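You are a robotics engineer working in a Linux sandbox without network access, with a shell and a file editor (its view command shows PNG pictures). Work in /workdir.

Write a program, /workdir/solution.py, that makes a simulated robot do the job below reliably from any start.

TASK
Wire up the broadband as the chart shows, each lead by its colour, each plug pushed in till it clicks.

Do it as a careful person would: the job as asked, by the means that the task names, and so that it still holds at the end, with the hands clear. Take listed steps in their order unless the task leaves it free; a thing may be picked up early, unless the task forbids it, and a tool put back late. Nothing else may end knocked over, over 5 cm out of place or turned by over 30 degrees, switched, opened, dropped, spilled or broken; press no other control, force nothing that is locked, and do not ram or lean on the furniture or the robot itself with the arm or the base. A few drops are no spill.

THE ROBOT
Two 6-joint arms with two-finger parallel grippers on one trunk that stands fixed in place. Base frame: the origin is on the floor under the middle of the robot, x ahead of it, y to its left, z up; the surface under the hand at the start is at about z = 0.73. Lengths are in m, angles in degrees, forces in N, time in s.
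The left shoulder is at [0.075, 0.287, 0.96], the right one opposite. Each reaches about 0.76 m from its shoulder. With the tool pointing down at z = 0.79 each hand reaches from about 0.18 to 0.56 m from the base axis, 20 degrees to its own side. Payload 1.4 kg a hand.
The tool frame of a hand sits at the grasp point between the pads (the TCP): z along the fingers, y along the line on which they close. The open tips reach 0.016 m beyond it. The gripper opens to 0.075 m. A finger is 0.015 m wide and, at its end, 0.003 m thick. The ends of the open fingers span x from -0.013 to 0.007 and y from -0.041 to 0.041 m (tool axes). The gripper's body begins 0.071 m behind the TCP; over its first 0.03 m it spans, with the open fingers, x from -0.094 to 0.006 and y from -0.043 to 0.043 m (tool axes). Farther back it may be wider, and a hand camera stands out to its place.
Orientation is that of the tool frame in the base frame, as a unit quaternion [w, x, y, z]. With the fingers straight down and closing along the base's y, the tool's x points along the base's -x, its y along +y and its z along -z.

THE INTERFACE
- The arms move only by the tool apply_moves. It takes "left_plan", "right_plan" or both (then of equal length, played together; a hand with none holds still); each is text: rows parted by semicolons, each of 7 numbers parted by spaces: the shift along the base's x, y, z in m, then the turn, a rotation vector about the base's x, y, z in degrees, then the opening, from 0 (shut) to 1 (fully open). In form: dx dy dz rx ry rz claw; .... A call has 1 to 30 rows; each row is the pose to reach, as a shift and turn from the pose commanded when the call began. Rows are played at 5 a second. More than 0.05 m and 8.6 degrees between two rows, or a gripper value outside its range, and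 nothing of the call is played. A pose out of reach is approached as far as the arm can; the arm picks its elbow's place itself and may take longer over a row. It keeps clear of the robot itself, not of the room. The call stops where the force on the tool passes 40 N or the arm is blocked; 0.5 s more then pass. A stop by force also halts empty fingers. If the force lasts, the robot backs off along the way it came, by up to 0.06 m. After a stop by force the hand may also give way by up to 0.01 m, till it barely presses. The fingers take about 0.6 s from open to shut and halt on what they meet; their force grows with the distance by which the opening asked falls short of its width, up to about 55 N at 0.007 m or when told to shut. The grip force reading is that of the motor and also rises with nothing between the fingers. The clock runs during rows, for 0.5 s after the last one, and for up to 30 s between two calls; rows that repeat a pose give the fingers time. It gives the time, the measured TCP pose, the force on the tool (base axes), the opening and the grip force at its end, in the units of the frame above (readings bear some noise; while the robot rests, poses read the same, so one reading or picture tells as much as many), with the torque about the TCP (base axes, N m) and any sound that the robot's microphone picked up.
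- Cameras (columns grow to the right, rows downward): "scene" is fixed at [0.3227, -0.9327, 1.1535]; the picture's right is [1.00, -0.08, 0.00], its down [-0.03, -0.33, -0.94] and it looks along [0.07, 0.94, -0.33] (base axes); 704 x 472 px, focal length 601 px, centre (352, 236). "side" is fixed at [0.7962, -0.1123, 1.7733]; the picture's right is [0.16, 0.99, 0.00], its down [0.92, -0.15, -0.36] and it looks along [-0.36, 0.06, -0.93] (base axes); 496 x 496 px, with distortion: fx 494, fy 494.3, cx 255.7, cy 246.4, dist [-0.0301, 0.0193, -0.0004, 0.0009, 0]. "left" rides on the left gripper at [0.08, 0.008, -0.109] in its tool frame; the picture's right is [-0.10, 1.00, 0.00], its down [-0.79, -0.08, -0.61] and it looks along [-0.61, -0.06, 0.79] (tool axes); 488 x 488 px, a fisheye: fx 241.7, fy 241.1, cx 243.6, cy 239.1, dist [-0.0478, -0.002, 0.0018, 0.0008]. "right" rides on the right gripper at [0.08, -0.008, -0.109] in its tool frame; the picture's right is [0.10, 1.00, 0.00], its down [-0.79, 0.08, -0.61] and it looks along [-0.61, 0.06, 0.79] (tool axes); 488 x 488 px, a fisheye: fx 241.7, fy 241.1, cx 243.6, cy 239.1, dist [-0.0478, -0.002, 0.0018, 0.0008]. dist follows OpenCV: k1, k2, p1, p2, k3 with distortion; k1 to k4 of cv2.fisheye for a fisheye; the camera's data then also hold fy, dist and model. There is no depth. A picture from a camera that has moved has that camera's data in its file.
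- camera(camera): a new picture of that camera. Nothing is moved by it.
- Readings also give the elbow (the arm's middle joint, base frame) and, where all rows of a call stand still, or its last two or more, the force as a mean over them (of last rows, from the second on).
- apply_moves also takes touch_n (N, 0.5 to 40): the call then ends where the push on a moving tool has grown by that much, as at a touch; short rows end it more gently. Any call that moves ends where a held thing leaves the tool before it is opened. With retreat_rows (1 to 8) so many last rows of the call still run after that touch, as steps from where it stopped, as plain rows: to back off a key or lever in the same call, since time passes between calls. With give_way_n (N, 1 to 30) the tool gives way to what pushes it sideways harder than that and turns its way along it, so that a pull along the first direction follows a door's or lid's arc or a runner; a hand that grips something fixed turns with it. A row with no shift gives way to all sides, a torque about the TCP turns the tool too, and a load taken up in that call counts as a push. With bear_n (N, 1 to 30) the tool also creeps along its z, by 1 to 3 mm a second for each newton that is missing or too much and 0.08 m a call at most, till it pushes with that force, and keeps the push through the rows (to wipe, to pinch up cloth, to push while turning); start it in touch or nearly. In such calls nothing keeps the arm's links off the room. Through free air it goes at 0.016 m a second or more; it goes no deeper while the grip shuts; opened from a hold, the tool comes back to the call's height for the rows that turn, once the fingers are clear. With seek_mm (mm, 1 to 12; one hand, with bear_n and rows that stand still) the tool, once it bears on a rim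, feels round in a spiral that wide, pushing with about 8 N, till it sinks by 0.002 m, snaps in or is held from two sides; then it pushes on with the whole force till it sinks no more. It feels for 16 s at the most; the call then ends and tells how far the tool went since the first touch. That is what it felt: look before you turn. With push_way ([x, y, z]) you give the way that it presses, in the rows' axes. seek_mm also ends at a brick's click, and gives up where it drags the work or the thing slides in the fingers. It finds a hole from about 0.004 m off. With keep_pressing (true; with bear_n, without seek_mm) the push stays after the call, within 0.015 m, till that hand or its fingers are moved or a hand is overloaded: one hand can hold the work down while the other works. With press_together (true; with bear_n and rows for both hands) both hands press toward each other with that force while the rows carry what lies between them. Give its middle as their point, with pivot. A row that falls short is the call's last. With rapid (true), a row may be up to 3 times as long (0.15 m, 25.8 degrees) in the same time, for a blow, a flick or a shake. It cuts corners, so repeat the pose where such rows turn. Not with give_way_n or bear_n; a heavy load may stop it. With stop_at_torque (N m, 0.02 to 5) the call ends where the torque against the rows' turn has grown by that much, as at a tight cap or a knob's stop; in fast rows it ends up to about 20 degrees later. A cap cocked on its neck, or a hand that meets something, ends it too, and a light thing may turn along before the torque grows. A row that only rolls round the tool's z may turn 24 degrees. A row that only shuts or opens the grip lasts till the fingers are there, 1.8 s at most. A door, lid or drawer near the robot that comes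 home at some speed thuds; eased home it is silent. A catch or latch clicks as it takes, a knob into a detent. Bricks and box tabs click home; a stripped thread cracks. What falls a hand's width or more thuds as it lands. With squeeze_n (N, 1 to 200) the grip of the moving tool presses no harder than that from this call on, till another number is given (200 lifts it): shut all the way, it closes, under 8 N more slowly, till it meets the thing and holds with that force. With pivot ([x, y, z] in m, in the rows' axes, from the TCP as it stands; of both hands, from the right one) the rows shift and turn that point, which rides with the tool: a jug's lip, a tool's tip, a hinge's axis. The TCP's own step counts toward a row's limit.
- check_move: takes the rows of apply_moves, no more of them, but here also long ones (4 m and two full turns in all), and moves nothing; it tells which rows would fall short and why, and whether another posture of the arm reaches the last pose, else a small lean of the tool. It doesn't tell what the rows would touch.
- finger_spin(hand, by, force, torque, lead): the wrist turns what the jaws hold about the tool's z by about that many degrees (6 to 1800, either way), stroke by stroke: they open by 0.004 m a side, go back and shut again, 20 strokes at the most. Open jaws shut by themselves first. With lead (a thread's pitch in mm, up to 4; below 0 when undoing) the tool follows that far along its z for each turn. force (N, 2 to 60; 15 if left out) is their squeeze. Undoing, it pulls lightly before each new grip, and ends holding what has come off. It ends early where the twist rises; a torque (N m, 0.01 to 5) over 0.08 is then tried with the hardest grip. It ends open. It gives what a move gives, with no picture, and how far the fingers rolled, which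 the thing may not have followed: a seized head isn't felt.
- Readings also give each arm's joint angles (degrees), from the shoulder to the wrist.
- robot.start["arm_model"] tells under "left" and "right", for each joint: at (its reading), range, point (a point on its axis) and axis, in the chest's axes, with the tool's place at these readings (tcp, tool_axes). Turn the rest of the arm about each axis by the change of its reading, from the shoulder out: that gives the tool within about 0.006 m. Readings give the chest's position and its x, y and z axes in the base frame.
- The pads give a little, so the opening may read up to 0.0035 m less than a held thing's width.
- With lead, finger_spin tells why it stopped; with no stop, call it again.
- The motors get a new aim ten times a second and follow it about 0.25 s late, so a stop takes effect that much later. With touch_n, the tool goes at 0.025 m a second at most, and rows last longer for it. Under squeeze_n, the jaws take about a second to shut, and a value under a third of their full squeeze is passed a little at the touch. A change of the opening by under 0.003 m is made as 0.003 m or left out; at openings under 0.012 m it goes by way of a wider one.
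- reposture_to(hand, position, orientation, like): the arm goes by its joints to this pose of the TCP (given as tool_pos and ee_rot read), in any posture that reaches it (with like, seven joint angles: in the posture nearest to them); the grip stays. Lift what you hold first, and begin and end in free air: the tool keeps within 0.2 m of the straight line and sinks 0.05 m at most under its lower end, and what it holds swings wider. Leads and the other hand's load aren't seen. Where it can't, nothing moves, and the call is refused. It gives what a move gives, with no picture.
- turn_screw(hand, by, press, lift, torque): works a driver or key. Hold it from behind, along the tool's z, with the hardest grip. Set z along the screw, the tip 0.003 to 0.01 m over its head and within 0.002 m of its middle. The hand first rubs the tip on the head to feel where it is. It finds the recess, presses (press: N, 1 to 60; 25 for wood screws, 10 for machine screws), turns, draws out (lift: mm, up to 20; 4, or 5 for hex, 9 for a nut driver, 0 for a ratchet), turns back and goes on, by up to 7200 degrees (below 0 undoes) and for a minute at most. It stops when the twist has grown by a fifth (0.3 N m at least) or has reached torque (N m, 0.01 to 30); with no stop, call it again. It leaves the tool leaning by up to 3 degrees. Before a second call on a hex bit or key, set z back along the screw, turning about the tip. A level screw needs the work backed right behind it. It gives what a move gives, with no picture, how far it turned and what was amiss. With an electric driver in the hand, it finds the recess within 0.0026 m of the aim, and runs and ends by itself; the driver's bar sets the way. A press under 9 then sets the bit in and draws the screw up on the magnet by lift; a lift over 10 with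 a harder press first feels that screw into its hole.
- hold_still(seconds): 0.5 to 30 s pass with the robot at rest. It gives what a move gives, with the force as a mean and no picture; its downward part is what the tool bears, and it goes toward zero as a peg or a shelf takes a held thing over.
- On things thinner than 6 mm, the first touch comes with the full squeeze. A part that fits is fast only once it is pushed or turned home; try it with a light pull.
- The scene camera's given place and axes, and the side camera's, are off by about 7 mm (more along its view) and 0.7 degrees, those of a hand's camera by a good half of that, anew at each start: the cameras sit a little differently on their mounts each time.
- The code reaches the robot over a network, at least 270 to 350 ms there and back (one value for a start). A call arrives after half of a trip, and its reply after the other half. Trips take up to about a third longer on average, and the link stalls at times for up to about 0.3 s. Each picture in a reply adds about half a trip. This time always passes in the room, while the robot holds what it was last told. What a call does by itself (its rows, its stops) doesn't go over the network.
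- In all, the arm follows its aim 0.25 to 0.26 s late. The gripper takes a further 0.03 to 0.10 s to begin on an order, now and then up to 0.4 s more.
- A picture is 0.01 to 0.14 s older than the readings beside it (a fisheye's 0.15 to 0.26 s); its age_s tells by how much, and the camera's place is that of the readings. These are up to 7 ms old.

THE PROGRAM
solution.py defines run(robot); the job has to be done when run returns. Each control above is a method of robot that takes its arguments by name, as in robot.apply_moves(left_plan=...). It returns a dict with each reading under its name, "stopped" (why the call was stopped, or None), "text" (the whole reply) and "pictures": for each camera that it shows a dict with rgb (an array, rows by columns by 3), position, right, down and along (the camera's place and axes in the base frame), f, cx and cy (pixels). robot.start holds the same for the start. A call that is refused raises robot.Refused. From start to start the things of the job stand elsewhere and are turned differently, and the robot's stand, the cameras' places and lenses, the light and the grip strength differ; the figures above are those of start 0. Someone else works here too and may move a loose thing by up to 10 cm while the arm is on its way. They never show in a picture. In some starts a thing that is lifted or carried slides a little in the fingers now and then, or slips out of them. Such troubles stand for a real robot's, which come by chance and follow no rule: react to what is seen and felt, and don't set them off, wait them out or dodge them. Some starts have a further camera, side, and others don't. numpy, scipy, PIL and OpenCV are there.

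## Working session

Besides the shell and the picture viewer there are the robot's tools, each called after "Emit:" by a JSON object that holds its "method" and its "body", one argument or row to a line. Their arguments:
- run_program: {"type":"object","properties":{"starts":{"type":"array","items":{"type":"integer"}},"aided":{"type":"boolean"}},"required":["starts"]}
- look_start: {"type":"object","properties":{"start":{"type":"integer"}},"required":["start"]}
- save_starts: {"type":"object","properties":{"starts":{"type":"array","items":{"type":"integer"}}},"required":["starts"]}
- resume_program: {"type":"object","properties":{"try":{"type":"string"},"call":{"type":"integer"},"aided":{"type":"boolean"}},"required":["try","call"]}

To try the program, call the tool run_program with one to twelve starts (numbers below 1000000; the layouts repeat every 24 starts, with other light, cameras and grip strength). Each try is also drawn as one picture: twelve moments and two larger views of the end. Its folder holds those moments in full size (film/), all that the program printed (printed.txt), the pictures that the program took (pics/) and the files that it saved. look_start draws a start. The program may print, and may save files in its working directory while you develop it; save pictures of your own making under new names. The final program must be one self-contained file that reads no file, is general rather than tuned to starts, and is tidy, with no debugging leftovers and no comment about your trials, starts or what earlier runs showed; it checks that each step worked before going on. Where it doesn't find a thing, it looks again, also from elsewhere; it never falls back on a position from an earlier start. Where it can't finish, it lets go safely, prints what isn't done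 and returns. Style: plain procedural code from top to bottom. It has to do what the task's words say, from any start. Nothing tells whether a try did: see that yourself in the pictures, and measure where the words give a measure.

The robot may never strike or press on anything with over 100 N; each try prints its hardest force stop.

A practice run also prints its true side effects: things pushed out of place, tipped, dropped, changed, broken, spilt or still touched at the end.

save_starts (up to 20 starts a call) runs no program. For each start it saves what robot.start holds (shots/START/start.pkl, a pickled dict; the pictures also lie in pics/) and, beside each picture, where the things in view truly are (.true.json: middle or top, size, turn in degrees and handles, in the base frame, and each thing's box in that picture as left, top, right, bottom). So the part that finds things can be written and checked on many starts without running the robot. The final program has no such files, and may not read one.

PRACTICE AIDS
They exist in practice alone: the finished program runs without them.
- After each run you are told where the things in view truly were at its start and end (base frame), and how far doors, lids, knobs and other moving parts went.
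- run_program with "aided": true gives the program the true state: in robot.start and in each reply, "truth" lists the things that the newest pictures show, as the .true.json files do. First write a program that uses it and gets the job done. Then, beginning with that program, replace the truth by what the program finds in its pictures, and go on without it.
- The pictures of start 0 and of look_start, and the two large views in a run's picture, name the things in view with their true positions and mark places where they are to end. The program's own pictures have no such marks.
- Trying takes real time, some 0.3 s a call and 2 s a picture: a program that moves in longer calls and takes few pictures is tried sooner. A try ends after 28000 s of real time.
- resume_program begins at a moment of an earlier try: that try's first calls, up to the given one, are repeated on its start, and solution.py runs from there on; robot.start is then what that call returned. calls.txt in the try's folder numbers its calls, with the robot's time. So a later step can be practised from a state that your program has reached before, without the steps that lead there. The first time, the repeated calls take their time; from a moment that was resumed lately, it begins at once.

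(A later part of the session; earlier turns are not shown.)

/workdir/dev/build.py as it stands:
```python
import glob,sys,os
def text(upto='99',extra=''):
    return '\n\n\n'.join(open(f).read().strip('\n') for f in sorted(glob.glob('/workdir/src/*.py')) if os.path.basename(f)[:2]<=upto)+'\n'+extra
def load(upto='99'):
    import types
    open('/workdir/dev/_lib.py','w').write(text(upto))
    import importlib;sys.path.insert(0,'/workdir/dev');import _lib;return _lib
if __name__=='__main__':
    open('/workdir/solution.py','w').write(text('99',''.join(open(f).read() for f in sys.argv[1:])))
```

```bash
cd /workdir; cat src/50_plugs.py src/70_order.py; sed -n 305,380p src/80_work.py
```

```text
# ---------------------------------------------------------------- plugs on the table

def lead_likeness(change):
    """By colour, how much pixels look like that lead (1) and not like the table (0), from their change of tint."""
    light, red, yellow = np.moveaxis(change, -1, 0)
    raw = {'red': (red - 0.5 * np.maximum(yellow, 0)) / 0.9, 'yellow': yellow, 'blue': -(red + 1.2 * yellow) / 1.1}
    coloured = np.clip(4 * np.max(list(raw.values()), 0) - 0.9, 0, 1)
    raw['white'] = (light + 1.5 * np.clip(red - yellow, -0.1, 0.2)) / 0.62 * (1 - coloured)
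    greyed = (0.7 * red - yellow) / 0.2 + 1.5 * np.maximum(-light - 0.6, 0)
    raw['black'] = np.minimum(greyed, -light / 0.34) * (1 - coloured)
    return {colour: np.clip(2 * value - 0.5, 0, 1).astype(np.float32) for colour, value in raw.items()}


def in_view(view, pixels):
    return sample((view['picture']['inside'] & ~view['hidden']).astype(np.float32), pixels) > 0.99


def on_board(points):
    return (points[..., 0] > BOXES['board'][0] - 1) & (np.abs(points[..., 1]) < BOXES['board'][3] + 15)


def table_map(view, middle, half, cell):
    """The table about a point as seen from above: where it is in view, and where it looks like each lead."""
    xs, ys = (m + np.arange(-h, h + 0.01, cell) for m, h in zip(middle[:2], half))
    points = level_grid(xs, ys, PLUG_LEVEL)
    pixels = project(view['picture'], view['camera'], points)
    seen = in_view(view, pixels) & (points[..., 0] > TABLE_EDGE) & ~on_board(points)
    tint = sample(view['picture']['tint'], pixels)
    usual = np.median(tint[seen], 0) if seen.any() else np.zeros(3)
    tint[~seen] = usual
    coded = np.clip((tint - usual) * 100 + 128.5, 0, 255).astype(np.uint8)
    table = (cv2.medianBlur(coded, 2 * int(35 / cell) + 1) - 128.0) / 100 + usual
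    return {'corner': points[0, 0, :2], 'cell': cell, 'seen': seen, 'eye': view['camera'][:3, 3],
            **lead_likeness(tint - table)}


def map_values(table, layer, points):
    """A layer of the map at a two-dimensional array of places."""
    return sample(np.asarray(layer, np.float32), ((points[..., :2] - table['corner']) / table['cell'])[..., ::-1])


def on_map(eye, points):
    """Where points at any height show on a map that was made from this eye."""
    offsets = np.asarray(points) - eye
    return eye[:2] + offsets[:, :2] * (PLUG_LEVEL - eye[2]) / np.minimum(offsets[:, 2:], -1)


def distances(table, masks):
    """For each cell of the map, how far it is from the nearest of the masks; 40 at the most."""
    free = ~np.any([np.zeros_like(table['seen']), *masks], 0)
    return cv2.distanceTransform(free.astype(np.uint8), cv2.DIST_L2, 5).clip(0, 40 / table['cell']) * table['cell']


def ring(x, radius):
    angles = np.radians(np.arange(0, 360, 30))
    return np.c_[np.full(12, x), radius * np.cos(angles), radius * np.sin(angles)]


def block(x, width, height, chamfer=0):
    return np.array([[x, a * (width / 2 - p), b * (height / 2 - q)]
                     for a in (-1, 1) for b in (-1, 1) for p, q in ((0, chamfer), (chamfer, 0))])


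def plug_parts(kind):
    """A plug's convex parts, by their corners."""
    width, height, length, *nose = PLUGS[kind]
    return {'nose': np.vstack([ring(x, nose[0] / 2) if kind == 'barrel' else block(x, *nose) for x in (0, length)]),
            'body': np.r_[block(-0.3, width, height, 0.6), block(0.3 - BODY, width, height, 0.6)],
            'boot': np.r_[ring(-BODY, 4.3), ring(-BODY - BOOT, 2.9)],
            'cord': np.r_[ring(-BODY - BOOT, 2.2), ring(-BODY - BOOT - 12, 2.2)]}


def lying(kind, x, y, heading):
    """The pose of a plug that lies flat with its body's middle at x, y."""
    return pose((x, y, PLUGS[kind][1] / 2), (0, 0, heading)) @ pose((BODY / 2, 0, 0))


def trailing(kind, place, origin):
    """The pose of a plug that lies at a place and points away from where its cord comes from."""
    return lying(kind, *place[:2], np.degrees(np.arctan2(place[1] - origin[1], place[0] - origin[0])))


def middle_of(plug):
    return carry(plug, [-BODY / 2, 0, 0])


def boot_of(plug):
    return carry(plug, [-BODY - BOOT, 0, 0])[:2]


def plug_line(plug):
    return carry(plug, [[0, 0, 0], [-BODY - BOOT, 0, 0]])


def heading_of(frame):
    return np.degrees(np.arctan2(frame[1, 0], frame[0, 0]))


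def plug_pattern(table, colour, kind, place, heading):
    """How a lying plug shows on the map, centred on its body: positive on the plug, negative just round it."""
    cell = table['cell']
    half, parts, shapes = int(48 / cell), plug_parts(kind), {}
    parts['top'] = parts['body'][parts['body'][:, 2] > 0]
    parts['ahead'] = np.r_[ring(PLUGS[kind][2] + 5, 4), ring(PLUGS[kind][2] + 16, 4)]
    for name, corners in parts.items():
        flat = on_map(table['eye'], carry(lying(kind, *place, heading), corners))
        canvas = np.zeros((6 * half + 3, 6 * half + 3), np.uint8)
        hull = cv2.convexHull(np.round((((flat - place) / cell + half) * 3 + 1)[:, ::-1] * 16).astype(np.int32))
        shapes[name] = cv2.fillConvexPoly(canvas, hull, 1, shift=4)
    white = colour == 'white'
    pattern = -1.0 * (cv2.distanceTransform(1 - (shapes['body'] | shapes['boot']), cv2.DIST_L2, 3) < 3 * 3.5 / cell)
    pattern[shapes['ahead'] > 0] = -0.5
    pattern[cv2.dilate(shapes['nose'] * white | shapes['cord'], np.ones((3, 3)), iterations=int(3 / cell)) > 0] = 0
    for name, weight in (('cord', 0.5), ('body', 0.1 if white else 0.7), ('boot', 1), ('top', 1)):
        pattern[shapes[name] > 0] = weight
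    return cv2.resize(pattern.astype(np.float32), (2 * half + 1,) * 2, interpolation=cv2.INTER_AREA)


def other_leads(table, colour):
    return np.max([table[other] for other in CHART if other != colour], 0) > 0.5


def match_plug(table, colour, kind, place, headings, reach):
    """The best fit of a lying plug within reach of a place: its score (1 at best) and its pose."""
    cell, best = table['cell'], (-1, None)
    evidence = (2 * table[colour] - 1) * (table['seen'] & ~other_leads(table, colour))
    size = 2 * (int(48 / cell) + int(reach / cell) + 1) + 1
    centre = np.round((np.array(place) - table['corner']) / cell)
    window = cv2.warpAffine(evidence, np.c_[np.eye(2), size // 2 - centre[::-1]], (size, size))
    for heading in headings:
        pattern = plug_pattern(table, colour, kind, np.array(place), heading)
        score = cv2.matchTemplate(window, pattern, cv2.TM_CCORR) / np.abs(pattern).sum()
        row, column = np.array(np.unravel_index(score[1:-1, 1:-1].argmax(), score[1:-1, 1:-1].shape)) + 1
        if score[row, column] > best[0]:
            offset = np.array([row + peak_offset(*score[row - 1:row + 2, column]),
                               column + peak_offset(*score[row, column - 1:column + 2])]) - len(score) // 2
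            best = (score[row, column], lying(kind, *(table['corner'] + (centre + offset) * cell), heading))
    return best


def refit_plug(table, colour, kind, plug, reach):
    """Fits a plug anew near where it was thought to lie."""
    for turns in (np.arange(-16, 17, 4), np.arange(-3, 4, 1)):
        score, plug = match_plug(table, colour, kind, middle_of(plug)[:2], heading_of(plug) + turns, reach)
        reach = 2
    return score, plug


def find_plugs(table, colour):
    """The plugs of one colour that lie on the map: each one's pose, and how well each of the lead's kinds fits it."""
    cell, kinds = table['cell'], list(dict.fromkeys(SOCKETS[socket][0] for socket in CHART[colour]))
    own = (table[colour] > 0.5) & table['seen']
    own |= (cv2.morphologyEx(own.astype(np.uint8), cv2.MORPH_CLOSE, disc(4.5 / cell)) > 0) & (
        cv2.dilate(other_leads(table, colour).astype(np.uint8), disc(2 / cell)) > 0)
    depth, found = blurred(distances(table, [~own]), 2 / cell), []
    for _ in range(5):
        row, column = np.unravel_index(depth.argmax(), depth.shape)
        if depth[row, column] < 3.3:
            break
        cv2.circle(depth, (int(column), int(row)), int(19 / cell), 0, -1)
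        place = table['corner'] + np.array([row, column]) * cell
        _, rough = match_plug(table, colour, kinds[0], place, range(0, 360, 15), 9)
        turned = lying(kinds[0], *middle_of(rough)[:2], heading_of(rough) + 180)
        _, rough = max((refit_plug(table, colour, kinds[0], way, 6) for way in (rough, turned)), key=lambda fit: fit[0])
        fits = {kind: refit_plug(table, colour, kind, rough, 4) for kind in kinds}
        score, plug = max(fits.values(), key=lambda fit: fit[0])
        if score > LEAST_FIT[colour]:
            found.append((plug, {kind: fit[0] for kind, fit in fits.items()}))
    return found


# ---------------------------------------------------------------- cords on the table

def trace_cord(table, colour, start, headings, length=CORD):
    """Follows a cord back from a place where it has one of the headings, for as long as it shows.
    Gives a row of x, y and heading for every 5 mm."""
    shown = np.sqrt(blurred(table[colour] * table['seen'], 1.2 / table['cell']))
    hidden = cv2.dilate(other_leads(table, colour).astype(np.uint8), disc(1.5 / table['cell'])) | ~table['seen']
    evidence, turns = np.maximum(shown, 0.3 * hidden).astype(np.float32), np.arange(-20, 21, 4)
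    lines, scores = np.array([[[*start, heading]] for heading in headings], float), np.zeros(len(headings))
    best, best_score = lines[0], 0
    for _ in range(int(length / 5)):
        turned = lines[:, -1, 2:] + turns
        places = lines[:, -1:, :2] - 5 * np.stack([np.cos(np.radians(turned)), np.sin(np.radians(turned))], -1)
        ends = np.dstack([places, turned]).reshape(-1, 3)
        totals = (scores[:, None] + map_values(table, evidence, places) - 0.35 - np.square(turns / 32)).ravel()
        ranks = np.argsort(-totals)[:600]
        kept = ranks[np.sort(np.unique(np.round(ends[ranks] / (1.5, 1.5, 6)), axis=0, return_index=True)[1])[:120]]
        lines, scores = np.concatenate([lines[kept // len(turns)], ends[kept, None]], 1), totals[kept]
        if scores[0] > best_score:
            best, best_score = lines[0], scores[0]
        elif scores[0] < best_score - 4:
            break
    return best


def with_cord(table, colour, plug):
    """A lying plug and its cord; the plug turned round if a cord leaves it only at the other end."""
    cord = trace_cord(table, colour, boot_of(plug), [heading_of(plug)])
    turned = plug @ pose((-BODY, 0, 0), (0, 0, 180))
    other = trace_cord(table, colour, boot_of(turned), [heading_of(turned)]) if len(cord) < 8 else cord
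    return (turned, other) if len(other) > len(cord) + 10 else (plug, cord)


def cord_ends(table, colour):
    """Both ends of each longer stretch of a cord on the map, as x, y and the heading out of it."""
    cells, ends = np.argwhere(lead_mask(table, table[colour])), []
    for cell in cells[len(cells) // 8::len(cells) // 4 + 1]:
        x, y, heading = trace_cord(table, colour, table['corner'] + cell * table['cell'], range(0, 360, 15))[-1]
        cord = trace_cord(table, colour, (x, y), [heading + 180])
        ends += [cord[1], cord[-2] + [0, 0, 180]] if len(cord) > 16 else []
    return ends


def thick_parts(table, mask, radius):
    """Those parts of a mask on the map into which a disc of this radius fits."""
    return cv2.morphologyEx(mask.astype(np.uint8), cv2.MORPH_OPEN, disc(radius / table['cell']))


def lead_mask(table, likeness):
    """Where a lead plainly shows, without specks and glints."""
    _, labels, boxes, _ = cv2.connectedComponentsWithStats(thick_parts(table, (likeness > 0.4) & table['seen'], 1))
    return (labels > 0) & (np.hypot(boxes[:, 2], boxes[:, 3]) * table['cell'] > 24)[labels]


def covers_of(table, colour, plug, cord):
    """Where other leads lie on a plug or its cord: how far behind the boot, and their colour."""
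    line = np.r_[[plug[:2, 3]], cord[:, :2]]
    arcs = np.r_[-BODY - BOOT, 5 * np.arange(len(cord))]
    places = np.arange(arcs[0], arcs[-1])
    points = np.stack([np.interp(places, arcs, values) for values in line.T], -1)[None]
    hidden, found = map_values(table, table[colour], points)[0] < 0.2, []
    for other in set(CHART) - {colour}:
        over = hidden & (map_values(table, lead_mask(table, table[other]), points)[0] > 0.6)
        found += [(place, other) for place in places[1:][over[1:] & over[:-1]]]
    return sorted(found)


def drawn_on(table, line, width):
    """The cells of the map that a line of this width covers."""
    cells = np.round((np.array(line) - table['corner']) / table['cell'])[:, ::-1].astype(np.int32)
    return cv2.polylines(np.zeros(table['seen'].shape, np.uint8), [cells], False, 1, int(width / table['cell'])) > 0


def site_of(table, socket, plugs, seated):
    """What lies about a plug: its cord, the other leads, and maps of the distance to them: to all (room), to their
    plugs and those with an end in a socket (high_room), and to the stretches that hang down from there (air)."""
    colour, plug = COLOUR[socket], plugs[socket]
    cord = trace_cord(table, colour, boot_of(plug), [heading_of(plug)], 250)
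    own = drawn_on(table, carry(plug, [[2, 0, 0], [-BODY, 0, 0]])[:, :2], 26)
    own |= drawn_on(table, [middle_of(plug)[:2], *cord[:, :2]], 18)
    masks = {other: lead_mask(table, table[other] * ~(own & (other == colour))) for other in CHART}
    for other in set(plugs) - {socket}:
        masks[COLOUR[other]] |= drawn_on(table, plug_line(plugs[other])[:, :2], 14) & ~table['seen']
    high = [thick_parts(table, mask, 4) for mask in masks.values()] + [masks[COLOUR[end]] for end in seated]
    hanging = [masks[COLOUR[end]] & drawn_on(table, on_map(table['eye'], plug_line(socket_pose(end))), 170)
               for end in seated]
    return SimpleNamespace(table=table, plug=plug, cord=cord, masks=masks, room=distances(table, masks.values()),
                           high_room=distances(table, high), air=distances(table, hanging))


def room_about(site, layer, plug, rear, front, width):
    """The least distance in a rectangle that is given in a plug's frame."""
    points = level_grid(np.linspace(rear, front, 14), np.linspace(-width, width, 14) / 2, 0)
    return map_values(site.table, layer, carry(plug, points)).min()


# ---------------------------------------------------------------- the order of the work

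def socket_pose(socket):
    """The pose of a plug that is home in the socket."""
    return pose((BOXES[socket[0]][0] - SEAT, *SOCKETS[socket][1:]))


def cord_between(plug, other):
    """The likely line of a cord, seen from above, from one of its plugs to the other."""
    part = np.linspace(0, 1, 21)[:, None]
    for reach in range(10, 300, 10):
        line = ((1 - part) ** 2 * ((1 + 2 * part) * boot_of(plug) - 3 * part * reach * plug[:2, 0])
                + part ** 2 * ((3 - 2 * part) * boot_of(other) - 3 * (1 - part) * reach * other[:2, 0]))
        if np.linalg.norm(np.diff(line, axis=0), axis=1).sum() > CORD:
            break
    return np.r_[[plug[:2, 3]], line, [other[:2, 3]]]


def towed(plug, other):
    """Where a lying plug comes to rest when its lead's other plug is taken to the given pose."""
    span = boot_of(plug) - boot_of(other)
    excess = np.linalg.norm(span) - CORD_SPAN
    if excess <= 0:
        return plug
    turn = (np.degrees(np.arctan2(span[1], span[0])) - heading_of(plug) + 180) % 360 - 180
    return nudged(plug, np.r_[-excess * unit(span), 0, 0, 0, turn * min(excess / 80, 0.8)], np.r_[boot_of(plug), 0])


def distance_to(line, point):
    legs = np.diff(line, axis=0)
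    part = np.clip(((point - line[:-1]) * legs).sum(1) / ((legs * legs).sum(1) + 1e-9), 0, 1)
    return np.linalg.norm(line[:-1] + part[:, None] * legs - point, axis=1).min()


def crossed_legs(line, other):
    """Which legs of the other line the line crosses."""
    def left_of(a, b):
        legs, to = np.diff(a, axis=0)[:, None], b[None] - a[:-1, None]
        return legs[..., 0] * to[..., 1] > legs[..., 1] * to[..., 0]

    return (np.diff(left_of(line, other), axis=1) & np.diff(left_of(other, line), axis=1).T).any(0)


def hindrance(plug, own_cord, socket, cord, moved):
    """How much another cord is in a plug's way: by lying at it, or over its cord so that the two would hook.
    Moved tells for each end of that cord whether it has been laid anew, and so lies on top."""
    doubt = 22 if any(moved) else 8
    on_top = np.where(np.repeat(moved, (len(cord) - 1) // 2), 1.0, 0.25)
    way = np.array([middle_of(plug)[:2], boot_of(socket_pose(socket)) + [10, 0]])
    costs = []
    for offset in np.array([[0, 0], [1, 0], [-1, 0], [0, 1], [0, -1]]) * doubt:
        over = (crossed_legs(own_cord, cord + offset) * on_top).max()
        hooks = crossed_legs(way, cord + offset).sum() % 2 or crossed_legs(way, cord + offset).any() * 0.3
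        near = np.exp(-(distance_to(cord + offset, way[0]) / 24) ** 2)
        costs.append(4 * near + over * (1.2 * hooks + (0.3 if all(moved) else 0.7)))
    return np.mean(costs)


def first_choices(job, seated):
    """For each lying plug, the cost of the best order that begins with it: cords that lie over plugs, hook and drag."""
    plugs = job.plugs

    @functools.cache
    def lead(socket, home, mate_home):
        ends = []
        for end, done, mate_done in ((socket, home, mate_home), (MATE[socket], mate_home, home)):
            place = socket_pose(end) if done or end not in plugs else plugs[end]
            drawn_along = mate_done and not done and MATE[end] not in seated
            ends.append(towed(place, socket_pose(MATE[end])) if drawn_along else place)
        return *ends, cord_between(*ends)

    @functools.cache
    def between(socket, mate_home, other, moved):
        plug, _, own_cord = lead(socket, False, mate_home)
        return hindrance(plug, own_cord[:15 if mate_home else 20], socket, lead(other, *moved)[2], moved)

    @functools.cache
    def first_end(socket):
        goal, mate, _ = lead(socket, True, False)
        gap = (goal[1, 3] - mate[1, 3]) * np.sign(plugs[socket][1, 3] - mate[1, 3])
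        dragged = np.linalg.norm(boot_of(mate) - boot_of(lead(socket, False, False)[1]))
        return dragged / 50 + 5 * np.clip((50 - gap) / 70, 0, 1)

    def covered(socket, colour):
        arcs = [max(arc, 0) for arc, other in job.covers.get(socket, []) if other == colour]
        return 3 * np.exp(-min(arcs, default=np.inf) / 250)

    @functools.cache
    def choices(done):
        costs = {}
        for socket in sorted(set(plugs) - done):
            cost = job.setbacks[socket] * 0.6 ** (len(done) - len(seated))
            cost += 0 if MATE[socket] in done else first_end(socket)
            for colour, (a, b) in CHART.items():
                if colour != COLOUR[socket]:
                    cost += between(socket, MATE[socket] in done, a, (a in done, b in done))
                    if not {a, b} <= done and not {a, b} & (done - seated):
                        cost += covered(socket, colour)
            later = [value + 0.15 * (SOCKETS[other][1] * SOCKETS[socket][1] < 0)
                     for other, value in choices(done | {socket}).items()]
            costs[socket] = cost + min(later, default=0)
        return costs

    return choices(frozenset(seated))
    return [(hold, thickness, lift, arc, cost) for hold, thickness, lift, arc, cost in grips
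            if arc >= least_arc and reachable(hold, thickness + PLAYS[1] + 2)]


def shifts(rig, job, socket, site, least_arc):
    """Ways to shift a plug along the table, the best first: where to grip, how thick it is there, how high to keep
    the fingertips, where to take that place, where the plug then lies, and how high to carry it. With a least arc,
    the plug is pulled out that far by its cord."""
    plug, kind, options = site.plug, SOCKETS[socket][0], []
    width, _, nose, *_ = PLUGS[kind]
    bare = min((arc for arc, _ in job.covers.get(socket, [])), default=CORD)
    for hold, thickness, lift, arc, cost in grips_for(rig, site, kind, least_arc):
        layer = site.high_room if lift else site.room
        free = room_about(site, layer, hold, -BODY / 2 - 9, -BODY / 2 + 9, thickness + PLAYS[1] + 8)
        covered = lift and room_about(site, site.room, plug, -BODY, 0, width - 4) < 1
        cost += 25 * (free < 1 or covered) - min(free, 6) / 2 + sum(15 for miss in job.misses if apart(hold, miss) < 12)
        height, hindrances = (22, site.air) if bare > 110 and not arc else (min(4 + arc / 8, 12), site.high_room)
        for step in steps_round((25, 45, 70, 100, 140)[:4 + bool(arc)]):
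            goal, length = step @ hold, np.linalg.norm(step[:3, 3])
            place = middle_of(goal)
            if not arc:
                turn = np.clip(np.clip(heading_of(hold), -25, 25) - heading_of(hold), -90, 90)
                goal = lying(kind, *place[:2], heading_of(hold) + turn)
                spot = goal @ inverse(hold) @ plug
                pull = strain(rig, job, socket, boot_of(spot))
            elif step[:2, 3] @ hold[:2, 0] < -0.4 * length and apart(plug, goal) > arc + 35:
                spot = trailing(kind, place + (arc + 25) * unit(middle_of(plug) - place), place)
                pull = strain(rig, job, socket, place[:2], arc)
            else:
                continue
            crosses = room_along(site, hindrances, hold, step, thickness + 6) < 2
            hops = crosses and bare > 60 and not arc
            crossing = crosses * (6 if arc or hops else 14)
            gain = min(room_about(site, site.room, spot, -BODY - 4, nose, width + PLAYS[1] + 8), 14)
            short = max(least_arc + 50 - apart(plug, spot), 0) if least_arc else 0
            short += max(middle_of(spot)[0] + 70, TABLE_EDGE + 60 - middle_of(spot)[0], 0)
            short += 30 * (not should_show(site.table, spot))
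            effort = abs(length - 25 * job.visits[socket]) / 15 + crossing + pull / 3 + short / 4 + cost
            worth = 1.5 * gain - 20 * (gain < 1) - effort
            options.append((worth, hold, thickness, lift, goal, spot, HOP if hops else height))
    return [option[1:] for option in sorted(options, key=lambda option: -option[0])]


def plan_shift(rig, socket, site, options):
    """The first of the ways to shift a plug that a hand can go; if possible one to where the plug can then be taken,
    best of all even if its cord turns it back; else one toward its socket."""
    kind = SOCKETS[socket][0]

    def workable(plug):
        return plan_grasp(rig, plug, PLUGS[kind][0] + PLAYS[1], socket_pose(socket), (36, 45, 51), site)

    best = (option for option in options[:40]
            if workable(option[4]) and workable(trailing(kind, middle_of(option[4]), site.cord[:10][-1])))
    good = (option for option in options[:150] if workable(option[4]))
    nearer = sorted(options[:25], key=lambda option: abs(option[4][1, 3] - SOCKETS[socket][1]))
    for hold, thickness, lift, goal, spot, height in itertools.chain(best, good, nearer, options[25:400]):
        for yaw in (0, 180):
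            plan = plan_grasp(rig, hold, thickness + PLAYS[1] + 2, goal, STEEP_PITCHES, site, yaw)
            if plan:
                tool = pose((0, 0, lift)) @ grasp_pose(hold, plan[1], yaw)
                goal = pose((0, 0, height)) @ goal @ inverse(hold) @ tool
                return plan[0], hold, thickness + PLAYS[1] + 2, tool, goal, spot
    return None


def drag(rig, hand, goal):
    """Takes what the hand holds to a pose bit by bit; stops and eases off where a cord comes taut."""
    start = read_tool(rig.reading, hand)
    way = difference(reading_for(rig, hand, goal)[0], start)
    count = int(np.linalg.norm(way[:3]) / 30) + 1
    for done in range(1, count + 1):
        if shift(rig, hand, way / count, pace=10):
            return
        lag = way * done / count - difference(read_tool(rig.reading, hand), start)
        if np.linalg.norm(lag[:3]) > TAUT:
            shift(rig, hand, -lag, pace=10)
```

```bash
cd /workdir; python dev/build.py; python dev/lint.py | grep -v "undefined top"; wc -l solution.py; grep -n -i -E "truth|open\(|pickle|imwrite|\.save|debug|trial|start [0-9]|hook[s]?\.py" solution.py; python -c "import ast;ast.parse(open('solution.py').read())"; cp solution.py dev/final_v9.py; md5sum solution.py
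```

```text
unused top: ['run']
long: [] lines 1865
1865 solution.py
7eba1c6cadb64eac734fa69dc2c2b6cc  solution.py
```

Emit:
{"method": "run_program", "body": {
  "starts": [303,304,305,306,307,308,309,310,311,312,313,314]
}}

```text
start 303: the program ran to its end; ended at 626 s after 376 calls; force stops 1, the hardest at 40 N; side effects: none; picture: runs/040_start303/film.png
truly, at the start (base frame, m): yellow lead middle [0.361, -0.031, 0.732]; yellow plug middle [0.49, -0.003, 0.736], turned -99.0 degrees; yellow plug middle [0.475, -0.098, 0.736], turned -99.0 degrees; blue lead middle [0.319, 0.192, 0.733]; blue plug middle [0.449, 0.204, 0.737], turned -107.0 degrees; blue plug middle [0.424, 0.111, 0.736], turned -106.0 degrees; black lead middle [0.373, -0.396, 0.732]; black plug middle [0.49, -0.338, 0.736], turned -85.0 degrees; black plug middle [0.497, -0.434, 0.736], turned -85.0 degrees; red lead middle [0.368, 0.266, 0.733]; red plug middle [0.473, 0.345, 0.736], turned -73.0 degrees; red plug middle [0.501, 0.253, 0.736], turned -74.0 degrees; white lead middle [0.33, -0.171, 0.732]; white plug middle [0.46, -0.183, 0.735], turned -117.0 degrees; white plug middle [0.416, -0.268, 0.734], turned -117.0 degrees
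truly, at the end (base frame, m): yellow lead middle [0.489, 0.011, 0.755]; yellow plug middle [0.547, 0.115, 0.776], turned -90.0 degrees; yellow plug middle [0.649, -0.035, 0.776], turned -90.0 degrees; blue lead middle [0.439, -0.058, 0.75]; blue plug middle [0.547, 0.057, 0.776], turned -90.0 degrees; blue plug middle [0.547, -0.176, 0.776], turned -91.0 degrees; black lead middle [0.495, -0.198, 0.757]; black plug middle [0.647, -0.089, 0.776], turned -88.0 degrees; black plug middle [0.546, -0.322, 0.776], turned -90.0 degrees; red lead middle [0.433, 0.212, 0.749]; red plug middle [0.547, 0.29, 0.776], turned -90.0 degrees; red plug middle [0.547, 0.173, 0.776], turned -89.0 degrees; white lead middle [0.451, -0.29, 0.755]; white plug middle [0.546, -0.378, 0.776], turned -90.0 degrees; white plug middle [0.544, -0.233, 0.776], turned -90.0 degrees; thumb nut middle [0.33, -0.6, 0.741], turned -90.0 degrees

start 304: the program ran to its end; ended at 590 s after 354 calls; force stops 0; side effects: none; picture: runs/040_start304/film.png
truly, at the start (base frame, m): yellow lead middle [0.323, 0.105, 0.733]; yellow plug middle [0.454, 0.096, 0.736], turned -114.0 degrees; yellow plug middle [0.414, 0.008, 0.736], turned -114.0 degrees; blue lead middle [0.308, 0.182, 0.733]; blue plug middle [0.438, 0.157, 0.736], turned -121.0 degrees; blue plug middle [0.385, 0.076, 0.736], turned -123.0 degrees; black lead middle [0.324, -0.184, 0.732]; black plug middle [0.444, -0.132, 0.736], turned -88.0 degrees; black plug middle [0.447, -0.228, 0.736], turned -88.0 degrees; red lead middle [0.318, 0.264, 0.733]; red plug middle [0.429, 0.336, 0.736], turned -78.0 degrees; red plug middle [0.448, 0.241, 0.737], turned -80.0 degrees; white lead middle [0.287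, -0.127, 0.733]; white plug middle [0.404, -0.072, 0.735], turned -86.0 degrees; white plug middle [0.41, -0.168, 0.734], turned -87.0 degrees; thumb nut middle [0.28, -0.5, 0.741], turned -90.0 degrees
truly, at the end (base frame, m): yellow lead middle [0.439, 0.112, 0.753]; yellow plug middle [0.497, 0.215, 0.776], turned -90.0 degrees; yellow plug middle [0.599, 0.065, 0.776], turned -90.0 degrees; blue lead middle [0.408, 0.078, 0.759]; blue plug middle [0.497, 0.157, 0.776], turned -90.0 degrees; blue plug middle [0.497, -0.077, 0.776], turned -90.0 degrees; black lead middle [0.446, -0.097, 0.755]; black plug middle [0.598, 0.011, 0.776], turned -90.0 degrees; black plug middle [0.496, -0.222, 0.776], turned -90.0 degrees; red lead middle [0.404, 0.277, 0.755]; red plug middle [0.497, 0.39, 0.776], turned -90.0 degrees; red plug middle [0.497, 0.273, 0.776], turned -90.0 degrees; white lead middle [0.402, -0.193, 0.755]; white plug middle [0.495, -0.278, 0.776], turned -92.0 degrees; white plug middle [0.494, -0.133, 0.776], turned -90.0 degrees; thumb nut middle [0.35, -0.5, 0.741], turned -90.0 degrees

start 305: the program ran to its end; ended at 615 s after 369 calls; force stops 0; side effects: none; picture: runs/040_start305/film.png
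truly, at the start (base frame, m): yellow lead middle [0.271, -0.043, 0.732]; yellow plug middle [0.4, -0.015, 0.736], turned -99.0 degrees; yellow plug middle [0.385, -0.11, 0.736], turned -99.0 degrees; blue lead middle [0.289, 0.073, 0.733]; blue plug middle [0.405, 0.135, 0.736], turned -84.0 degrees; blue plug middle [0.417, 0.04, 0.736], turned -83.0 degrees; black lead middle [0.284, -0.355, 0.732]; black plug middle [0.414, -0.355, 0.736], turned -112.0 degrees; black plug middle [0.378, -0.445, 0.736], turned -112.0 degrees; red lead middle [0.292, 0.164, 0.732]; red plug middle [0.436, 0.174, 0.736], turned -106.0 degrees; red plug middle [0.38, 0.084, 0.736], turned -98.0 degrees; white lead middle [0.264, -0.157, 0.732]; white plug middle [0.394, -0.158, 0.735], turned -112.0 degrees; white plug middle [0.357, -0.246, 0.734], turned -112.0 degrees
truly, at the end (base frame, m): yellow lead middle [0.441, -0.043, 0.75]; yellow plug middle [0.497, 0.065, 0.776], turned -90.0 degrees; yellow plug middle [0.599, -0.085, 0.776], turned -90.0 degrees; blue lead middle [0.389, -0.11, 0.751]; blue plug middle [0.497, 0.007, 0.776], turned -90.0 degrees; blue plug middle [0.497, -0.227, 0.776], turned -90.0 degrees; black lead middle [0.447, -0.236, 0.752]; black plug middle [0.598, -0.139, 0.776], turned -90.0 degrees; black plug middle [0.496, -0.372, 0.776], turned -90.0 degrees; red lead middle [0.378, 0.176, 0.752]; red plug middle [0.497, 0.24, 0.776], turned -90.0 degrees; red plug middle [0.497, 0.123, 0.776], turned -90.0 degrees; white lead middle [0.397, -0.354, 0.755]; white plug middle [0.495, -0.428, 0.776], turned -90.0 degrees; white plug middle [0.494, -0.283, 0.776], turned -90.0 degrees; thumb nut middle [0.35, -0.65, 0.741], turned -90.0 degrees

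start 306: the program ran to its end; ended at 560 s after 348 calls; force stops 0; side effects: none; picture: runs/040_start306/film.png
truly, at the start (base frame, m): yellow lead middle [0.337, 0.054, 0.732]; yellow plug middle [0.459, 0.104, 0.736], turned -89.0 degrees; yellow plug middle [0.461, 0.008, 0.736], turned -89.0 degrees; blue lead middle [0.33, 0.194, 0.732]; blue plug middle [0.438, 0.269, 0.736], turned -76.0 degrees; blue plug middle [0.461, 0.176, 0.736], turned -76.0 degrees; black lead middle [0.385, -0.322, 0.732]; black plug middle [0.497, -0.255, 0.736], turned -81.0 degrees; black plug middle [0.512, -0.349, 0.736], turned -81.0 degrees; red lead middle [0.347, 0.357, 0.732]; red plug middle [0.467, 0.412, 0.736], turned -87.0 degrees; red plug middle [0.472, 0.316, 0.736], turned -87.0 degrees; white lead middle [0.3, -0.136, 0.732]; white plug middle [0.408, -0.064, 0.735], turned -78.0 degrees; white plug middle [0.427, -0.158, 0.734], turned -78.0 degrees
truly, at the end (base frame, m): yellow lead middle [0.488, 0.065, 0.752]; yellow plug middle [0.547, 0.165, 0.776], turned -90.0 degrees; yellow plug middle [0.649, 0.015, 0.776], turned -90.0 degrees; blue lead middle [0.438, -0.008, 0.752]; blue plug middle [0.547, 0.107, 0.776], turned -90.0 degrees; blue plug middle [0.547, -0.126, 0.776], turned -92.0 degrees; black lead middle [0.497, -0.137, 0.753]; black plug middle [0.648, -0.039, 0.776], turned -90.0 degrees; black plug middle [0.546, -0.272, 0.776], turned -90.0 degrees; red lead middle [0.428, 0.279, 0.752]; red plug middle [0.547, 0.34, 0.776], turned -90.0 degrees; red plug middle [0.547, 0.223, 0.776], turned -90.0 degrees; white lead middle [0.448, -0.248, 0.754]; white plug middle [0.546, -0.327, 0.776], turned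 -90.0 degrees; white plug middle [0.544, -0.183, 0.776], turned -90.0 degrees; thumb nut middle [0.33, -0.55, 0.741], turned -90.0 degrees

start 307: the program ran to its end; ended at 717 s after 451 calls; force stops 1, the hardest at 40 N; side effects: none; picture: runs/040_start307/film.png
truly, at the start (base frame, m): yellow lead middle [0.313, -0.08, 0.732]; yellow plug middle [0.44, -0.046, 0.736], turned -96.0 degrees; yellow plug middle [0.43, -0.141, 0.736], turned -96.0 degrees; blue lead middle [0.216, -0.059, 0.732]; blue plug middle [0.316, 0.026, 0.736], turned -71.0 degrees; blue plug middle [0.348, -0.064, 0.736], turned -71.0 degrees; black lead middle [0.31, -0.46, 0.732]; black plug middle [0.421, -0.391, 0.736], turned -80.0 degrees; black plug middle [0.438, -0.485, 0.736], turned -80.0 degrees; red lead middle [0.287, 0.132, 0.732]; red plug middle [0.4, 0.201, 0.736], turned -80.0 degrees; red plug middle [0.416, 0.106, 0.736], turned -80.0 degrees; white lead middle [0.339, -0.225, 0.732]; white plug middle [0.463, -0.185, 0.735], turned -93.0 degrees; white plug middle [0.456, -0.28, 0.734], turned -93.0 degrees
truly, at the end (base frame, m): yellow lead middle [0.441, -0.044, 0.752]; yellow plug middle [0.497, 0.065, 0.776], turned -89.0 degrees; yellow plug middle [0.599, -0.085, 0.776], turned -89.0 degrees; blue lead middle [0.389, -0.108, 0.753]; blue plug middle [0.497, 0.007, 0.776], turned -89.0 degrees; blue plug middle [0.497, -0.227, 0.777], turned -90.0 degrees; black lead middle [0.447, -0.236, 0.753]; black plug middle [0.598, -0.139, 0.776], turned -90.0 degrees; black plug middle [0.496, -0.372, 0.776], turned -90.0 degrees; red lead middle [0.378, 0.179, 0.753]; red plug middle [0.497, 0.24, 0.776], turned -90.0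 degrees; red plug middle [0.497, 0.123, 0.776], turned -90.0 degrees; white lead middle [0.398, -0.349, 0.753]; white plug middle [0.495, -0.428, 0.776], turned -91.0 degrees; white plug middle [0.494, -0.283, 0.775], turned -90.0 degrees; thumb nut middle [0.35, -0.65, 0.741], turned -90.0 degrees

start 308: the program ran to its end; ended at 536 s after 340 calls; force stops 0; side effects: none; picture: runs/040_start308/film.png
truly, at the start (base frame, m): yellow lead middle [0.344, -0.009, 0.733]; yellow plug middle [0.472, 0.024, 0.736], turned -96.0 degrees; yellow plug middle [0.461, -0.071, 0.736], turned -96.0 degrees; blue lead middle [0.259, 0.086, 0.732]; blue plug middle [0.39, 0.086, 0.736], turned -111.0 degrees; blue plug middle [0.356, -0.004, 0.736], turned -111.0 degrees; black lead middle [0.342, -0.341, 0.732]; black plug middle [0.468, -0.31, 0.736], turned -98.0 degrees; black plug middle [0.455, -0.405, 0.736], turned -98.0 degrees; red lead middle [0.38, 0.321, 0.732]; red plug middle [0.51, 0.341, 0.736], turned -102.0 degrees; red plug middle [0.49, 0.248, 0.736], turned -102.0 degrees; white lead middle [0.332, -0.137, 0.732]; white plug middle [0.462, -0.135, 0.735], turned -111.0 degrees; white plug middle [0.427, -0.224, 0.734], turned -111.0 degrees
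truly, at the end (base frame, m): yellow lead middle [0.488, 0.017, 0.752]; yellow plug middle [0.547, 0.115, 0.776], turned -90.0 degrees; yellow plug middle [0.649, -0.035, 0.776], turned -90.0 degrees; blue lead middle [0.439, -0.059, 0.752]; blue plug middle [0.547, 0.057, 0.776], turned -90.0 degrees; blue plug middle [0.548, -0.177, 0.776], turned -90.0 degrees; black lead middle [0.497, -0.187, 0.753]; black plug middle [0.648, -0.089, 0.776], turned -90.0 degrees; black plug middle [0.546, -0.322, 0.776], turned -91.0 degrees; red lead middle [0.427, 0.229, 0.752]; red plug middle [0.547, 0.29, 0.776], turned -90.0 degrees; red plug middle [0.547, 0.173, 0.776], turned -90.0 degrees; white lead middle [0.448, -0.299, 0.753]; white plug middle [0.546, -0.378, 0.776], turned -90.0 degrees; white plug middle [0.544, -0.233, 0.776], turned -90.0 degrees; thumb nut middle [0.33, -0.6, 0.741], turned -90.0 degrees

start 309: the program ran to its end; ended at 569 s after 341 calls; force stops 0; side effects: none; picture: runs/040_start309/film.png
truly, at the start (base frame, m): yellow lead middle [0.323, -0.014, 0.732]; yellow plug middle [0.449, 0.024, 0.736], turned -95.0 degrees; yellow plug middle [0.442, -0.072, 0.736], turned -95.0 degrees; blue lead middle [0.316, 0.112, 0.732]; blue plug middle [0.44, 0.157, 0.736], turned -92.0 degrees; blue plug middle [0.437, 0.061, 0.736], turned -92.0 degrees; black lead middle [0.305, -0.369, 0.732]; black plug middle [0.42, -0.307, 0.736], turned -83.0 degrees; black plug middle [0.431, -0.402, 0.736], turned -83.0 degrees; red lead middle [0.363, 0.341, 0.732]; red plug middle [0.491, 0.311, 0.736], turned -125.0 degrees; red plug middle [0.436, 0.232, 0.736], turned -125.0 degrees; white lead middle [0.305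, -0.062, 0.733]; white plug middle [0.429, -0.022, 0.735], turned -94.0 degrees; white plug middle [0.421, -0.118, 0.734], turned -94.0 degrees
truly, at the end (base frame, m): yellow lead middle [0.488, 0.015, 0.752]; yellow plug middle [0.547, 0.115, 0.776], turned -90.0 degrees; yellow plug middle [0.649, -0.035, 0.776], turned -90.0 degrees; blue lead middle [0.439, -0.059, 0.752]; blue plug middle [0.547, 0.057, 0.776], turned -89.0 degrees; blue plug middle [0.547, -0.177, 0.776], turned -90.0 degrees; black lead middle [0.497, -0.186, 0.751]; black plug middle [0.648, -0.089, 0.776], turned -90.0 degrees; black plug middle [0.546, -0.322, 0.776], turned -90.0 degrees; red lead middle [0.428, 0.229, 0.752]; red plug middle [0.547, 0.29, 0.776], turned -90.0 degrees; red plug middle [0.547, 0.173, 0.776], turned -90.0 degrees; white lead middle [0.447, -0.305, 0.756]; white plug middle [0.545, -0.378, 0.777], turned -90.0 degrees; white plug middle [0.544, -0.233, 0.775], turned -90.0 degrees; thumb nut middle [0.33, -0.6, 0.741], turned -90.0 degrees

start 310: the program ran to its end; ended at 651 s after 398 calls; force stops 0; side effects: none; picture: runs/040_start310/film.png
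truly, at the start (base frame, m): yellow lead middle [0.349, -0.004, 0.734]; yellow plug middle [0.483, -0.005, 0.736], turned -110.0 degrees; yellow plug middle [0.444, -0.093, 0.736], turned -114.0 degrees; blue lead middle [0.362, 0.083, 0.732]; blue plug middle [0.466, 0.164, 0.736], turned -73.0 degrees; blue plug middle [0.493, 0.072, 0.736], turned -78.0 degrees; black lead middle [0.311, -0.394, 0.733]; black plug middle [0.424, -0.325, 0.736], turned -79.0 degrees; black plug middle [0.437, -0.423, 0.736], turned -82.0 degrees; red lead middle [0.358, 0.362, 0.732]; red plug middle [0.486, 0.391, 0.736], turned -98.0 degrees; red plug middle [0.472, 0.296, 0.736], turned -98.0 degrees; white lead middle [0.357, -0.286, 0.733]; white plug middle [0.441, -0.185, 0.735], turned -65.0 degrees; white plug middle [0.483, -0.272, 0.734], turned -61.0 degrees
truly, at the end (base frame, m): yellow lead middle [0.49, 0.011, 0.752]; yellow plug middle [0.547, 0.115, 0.776], turned -90.0 degrees; yellow plug middle [0.649, -0.035, 0.776], turned -90.0 degrees; blue lead middle [0.439, -0.06, 0.752]; blue plug middle [0.547, 0.057, 0.776], turned -90.0 degrees; blue plug middle [0.547, -0.177, 0.776], turned -90.0 degrees; black lead middle [0.497, -0.191, 0.753]; black plug middle [0.648, -0.089, 0.776], turned -90.0 degrees; black plug middle [0.546, -0.322, 0.776], turned -90.0 degrees; red lead middle [0.428, 0.229, 0.752]; red plug middle [0.547, 0.29, 0.776], turned -90.0 degrees; red plug middle [0.547, 0.173, 0.776], turned -90.0 degrees; white lead middle [0.45, -0.295, 0.754]; white plug middle [0.546, -0.378, 0.776], turned -90.0 degrees; white plug middle [0.544, -0.233, 0.776], turned -90.0 degrees; thumb nut middle [0.33, -0.6, 0.741], turned -90.0 degrees

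start 311: the program ran to its end; ended at 642 s after 383 calls; force stops 0; side effects: none; picture: runs/040_start311/film.png
truly, at the start (base frame, m): yellow lead middle [0.336, -0.051, 0.732]; yellow plug middle [0.437, 0.033, 0.736], turned -72.0 degrees; yellow plug middle [0.468, -0.058, 0.736], turned -72.0 degrees; blue lead middle [0.346, 0.192, 0.733]; blue plug middle [0.468, 0.234, 0.736], turned -95.0 degrees; blue plug middle [0.469, 0.139, 0.736], turned -92.0 degrees; black lead middle [0.418, -0.463, 0.732]; black plug middle [0.493, -0.356, 0.736], turned -57.0 degrees; black plug middle [0.546, -0.436, 0.736], turned -57.0 degrees; red lead middle [0.349, 0.268, 0.732]; red plug middle [0.478, 0.294, 0.736], turned -99.0 degrees; red plug middle [0.462, 0.199, 0.736], turned -99.0 degrees; white lead middle [0.378, -0.167, 0.732]; white plug middle [0.505, -0.139, 0.735], turned -99.0 degrees; white plug middle [0.489, -0.234, 0.734], turned -99.0 degrees; thumb nut middle [0.33, -0.55, 0.741], turned -90.0 degrees
truly, at the end (base frame, m): yellow lead middle [0.489, 0.061, 0.755]; yellow plug middle [0.547, 0.165, 0.776], turned -89.0 degrees; yellow plug middle [0.649, 0.015, 0.776], turned -91.0 degrees; blue lead middle [0.438, -0.008, 0.75]; blue plug middle [0.547, 0.107, 0.776], turned -90.0 degrees; blue plug middle [0.546, -0.126, 0.776], turned -92.0 degrees; black lead middle [0.495, -0.142, 0.755]; black plug middle [0.648, -0.039, 0.776], turned -90.0 degrees; black plug middle [0.546, -0.272, 0.776], turned -90.0 degrees; red lead middle [0.428, 0.284, 0.753]; red plug middle [0.547, 0.34, 0.776], turned -90.0 degrees; red plug middle [0.547, 0.223, 0.776], turned -90.0 degrees; white lead middle [0.453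, -0.234, 0.755]; white plug middle [0.545, -0.328, 0.776], turned -91.0 degrees; white plug middle [0.544, -0.183, 0.776], turned -90.0 degrees; thumb nut middle [0.33, -0.55, 0.741], turned -90.0 degrees

start 312: the program ran to its end; ended at 668 s after 406 calls; force stops 1, the hardest at 40 N; side effects: none; picture: runs/040_start312/film.png
truly, at the start (base frame, m): yellow lead middle [0.348, 0.033, 0.732]; yellow plug middle [0.487, 0.033, 0.736], turned -122.0 degrees; yellow plug middle [0.437, -0.049, 0.736], turned -122.0 degrees; blue lead middle [0.292, 0.138, 0.733]; blue plug middle [0.419, 0.171, 0.736], turned -97.0 degrees; blue plug middle [0.408, 0.076, 0.736], turned -97.0 degrees; black lead middle [0.261, -0.361, 0.732]; black plug middle [0.37, -0.289, 0.736], turned -78.0 degrees; black plug middle [0.389, -0.383, 0.736], turned -78.0 degrees; red lead middle [0.383, 0.192, 0.732]; red plug middle [0.503, 0.248, 0.736], turned -86.0 degrees; red plug middle [0.509, 0.153, 0.736], turned -86.0 degrees; white lead middle [0.333, -0.245, 0.732]; white plug middle [0.433, -0.169, 0.735], turned -70.0 degrees; white plug middle [0.465, -0.259, 0.734], turned -70.0 degrees
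truly, at the end (base frame, m): yellow lead middle [0.492, 0.045, 0.752]; yellow plug middle [0.547, 0.115, 0.776], turned -90.0 degrees; yellow plug middle [0.649, -0.035, 0.776], turned -91.0 degrees; blue lead middle [0.445, -0.068, 0.753]; blue plug middle [0.547, 0.057, 0.776], turned -89.0 degrees; blue plug middle [0.547, -0.177, 0.776], turned -90.0 degrees; black lead middle [0.497, -0.187, 0.752]; black plug middle [0.648, -0.089, 0.776], turned -90.0 degrees; black plug middle [0.546, -0.322, 0.776], turned -90.0 degrees; red lead middle [0.435, 0.201, 0.752]; red plug middle [0.547, 0.29, 0.776], turned -89.0 degrees; red plug middle [0.547, 0.173, 0.776], turned -90.0 degrees; white lead middle [0.446, -0.307, 0.755]; white plug middle [0.545, -0.378, 0.776], turned -90.0 degrees; white plug middle [0.544, -0.233, 0.776], turned -90.0 degrees; thumb nut middle [0.33, -0.6, 0.741], turned -90.0 degrees

start 313: the program ran to its end; ended at 730 s after 424 calls; force stops 3, the hardest at 40 N; side effects: none; picture: runs/040_start313/film.png
truly, at the start (base frame, m): yellow lead middle [0.351, -0.116, 0.732]; yellow plug middle [0.423, -0.005, 0.736], turned -55.0 degrees; yellow plug middle [0.479, -0.084, 0.736], turned -55.0 degrees; blue lead middle [0.321, 0.086, 0.732]; blue plug middle [0.436, 0.151, 0.736], turned -82.0 degrees; blue plug middle [0.45, 0.056, 0.736], turned -82.0 degrees; black lead middle [0.337, -0.332, 0.733]; black plug middle [0.449, -0.271, 0.736], turned -85.0 degrees; black plug middle [0.466, -0.366, 0.736], turned -85.0 degrees; red lead middle [0.32, 0.262, 0.732]; red plug middle [0.449, 0.29, 0.736], turned -99.0 degrees; red plug middle [0.433, 0.195, 0.736], turned -99.0 degrees; white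 lead middle [0.361, -0.282, 0.732]; white plug middle [0.481, -0.232, 0.735], turned -89.0 degrees; white plug middle [0.482, -0.328, 0.734], turned -89.0 degrees
truly, at the end (base frame, m): yellow lead middle [0.49, -0.041, 0.751]; yellow plug middle [0.547, 0.065, 0.776], turned -90.0 degrees; yellow plug middle [0.649, -0.086, 0.776], turned -88.0 degrees; blue lead middle [0.438, -0.11, 0.752]; blue plug middle [0.547, 0.007, 0.776], turned -89.0 degrees; blue plug middle [0.547, -0.227, 0.776], turned -90.0 degrees; black lead middle [0.495, -0.242, 0.757]; black plug middle [0.648, -0.139, 0.776], turned -90.0 degrees; black plug middle [0.545, -0.372, 0.776], turned -90.0 degrees; red lead middle [0.428, 0.179, 0.752]; red plug middle [0.547, 0.24, 0.776], turned -90.0 degrees; red plug middle [0.547, 0.123, 0.776], turned -90.0 degrees; white lead middle [0.454, -0.336, 0.756]; white plug middle [0.545, -0.428, 0.776], turned -90.0 degrees; white plug middle [0.544, -0.283, 0.776], turned -90.0 degrees; thumb nut middle [0.33, -0.65, 0.741], turned -90.0 degrees

start 314: the program ran to its end; ended at 661 s after 380 calls; force stops 3, the hardest at 40 N; side effects: none; picture: runs/040_start314/film.png
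truly, at the start (base frame, m): yellow lead middle [0.321, -0.099, 0.734]; yellow plug middle [0.416, -0.008, 0.736], turned -65.0 degrees; yellow plug middle [0.455, -0.095, 0.737], turned -73.0 degrees; blue lead middle [0.379, 0.059, 0.732]; blue plug middle [0.49, 0.084, 0.736], turned -84.0 degrees; blue plug middle [0.501, -0.011, 0.736], turned -84.0 degrees; black lead middle [0.367, -0.389, 0.732]; black plug middle [0.493, -0.355, 0.736], turned -96.0 degrees; black plug middle [0.483, -0.45, 0.736], turned -96.0 degrees; red lead middle [0.281, 0.242, 0.732]; red plug middle [0.397, 0.306, 0.736], turned -82.0 degrees; red plug middle [0.409, 0.211, 0.736], turned -82.0 degrees; white lead middle [0.342, -0.142, 0.732]; white plug middle [0.466, -0.183, 0.735], turned -129.0 degrees; white plug middle [0.402, -0.256, 0.734], turned -125.0 degrees
truly, at the end (base frame, m): yellow lead middle [0.522, -0.081, 0.77]; yellow plug middle [0.547, 0.065, 0.776], turned -89.0 degrees; yellow plug middle [0.649, -0.085, 0.776], turned -89.0 degrees; blue lead middle [0.455, -0.09, 0.756]; blue plug middle [0.547, 0.007, 0.776], turned -90.0 degrees; blue plug middle [0.547, -0.227, 0.776], turned -90.0 degrees; black lead middle [0.497, -0.236, 0.751]; black plug middle [0.648, -0.139, 0.776], turned -90.0 degrees; black plug middle [0.546, -0.372, 0.776], turned -91.0 degrees; red lead middle [0.428, 0.178, 0.753]; red plug middle [0.547, 0.24, 0.776], turned -90.0 degrees; red plug middle [0.547, 0.123, 0.776], turned -90.0 degrees; white lead middle [0.5, -0.277, 0.771]; white plug middle [0.545, -0.427, 0.776], turned -94.0 degrees; white plug middle [0.544, -0.283, 0.776], turned -90.0 degrees; thumb nut middle [0.33, -0.65, 0.741], turned -90.0 degrees
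```

```bash
cd /workdir; ls runs/040_start313 | head; for d in runs/040_*; do echo "$d printed: [$(cat $d/printed.txt | head -5)]"; done; head -5 runs/040_start313/calls.txt | cut -c1-300; grep -c . runs/040_start313/calls.txt; grep -i -E "stop|force" runs/040_start313/calls.txt | cut -c1-200 | head -20
```

```text
calls.txt
film
film.png
pics
printed.txt
solution.py
runs/040_start303 printed: []
runs/040_start304 printed: []
runs/040_start305 printed: []
runs/040_start306 printed: []
runs/040_start307 printed: []
runs/040_start308 printed: []
runs/040_start309 printed: []
runs/040_start310 printed: []
runs/040_start311 printed: []
runs/040_start312 printed: []
runs/040_start313 printed: []
runs/040_start314 printed: []
1 2.1 s apply_moves
2 3.4 s apply_moves
3 3.8 s camera
4 5.3 s apply_moves
5 6.7 s apply_moves
424
```

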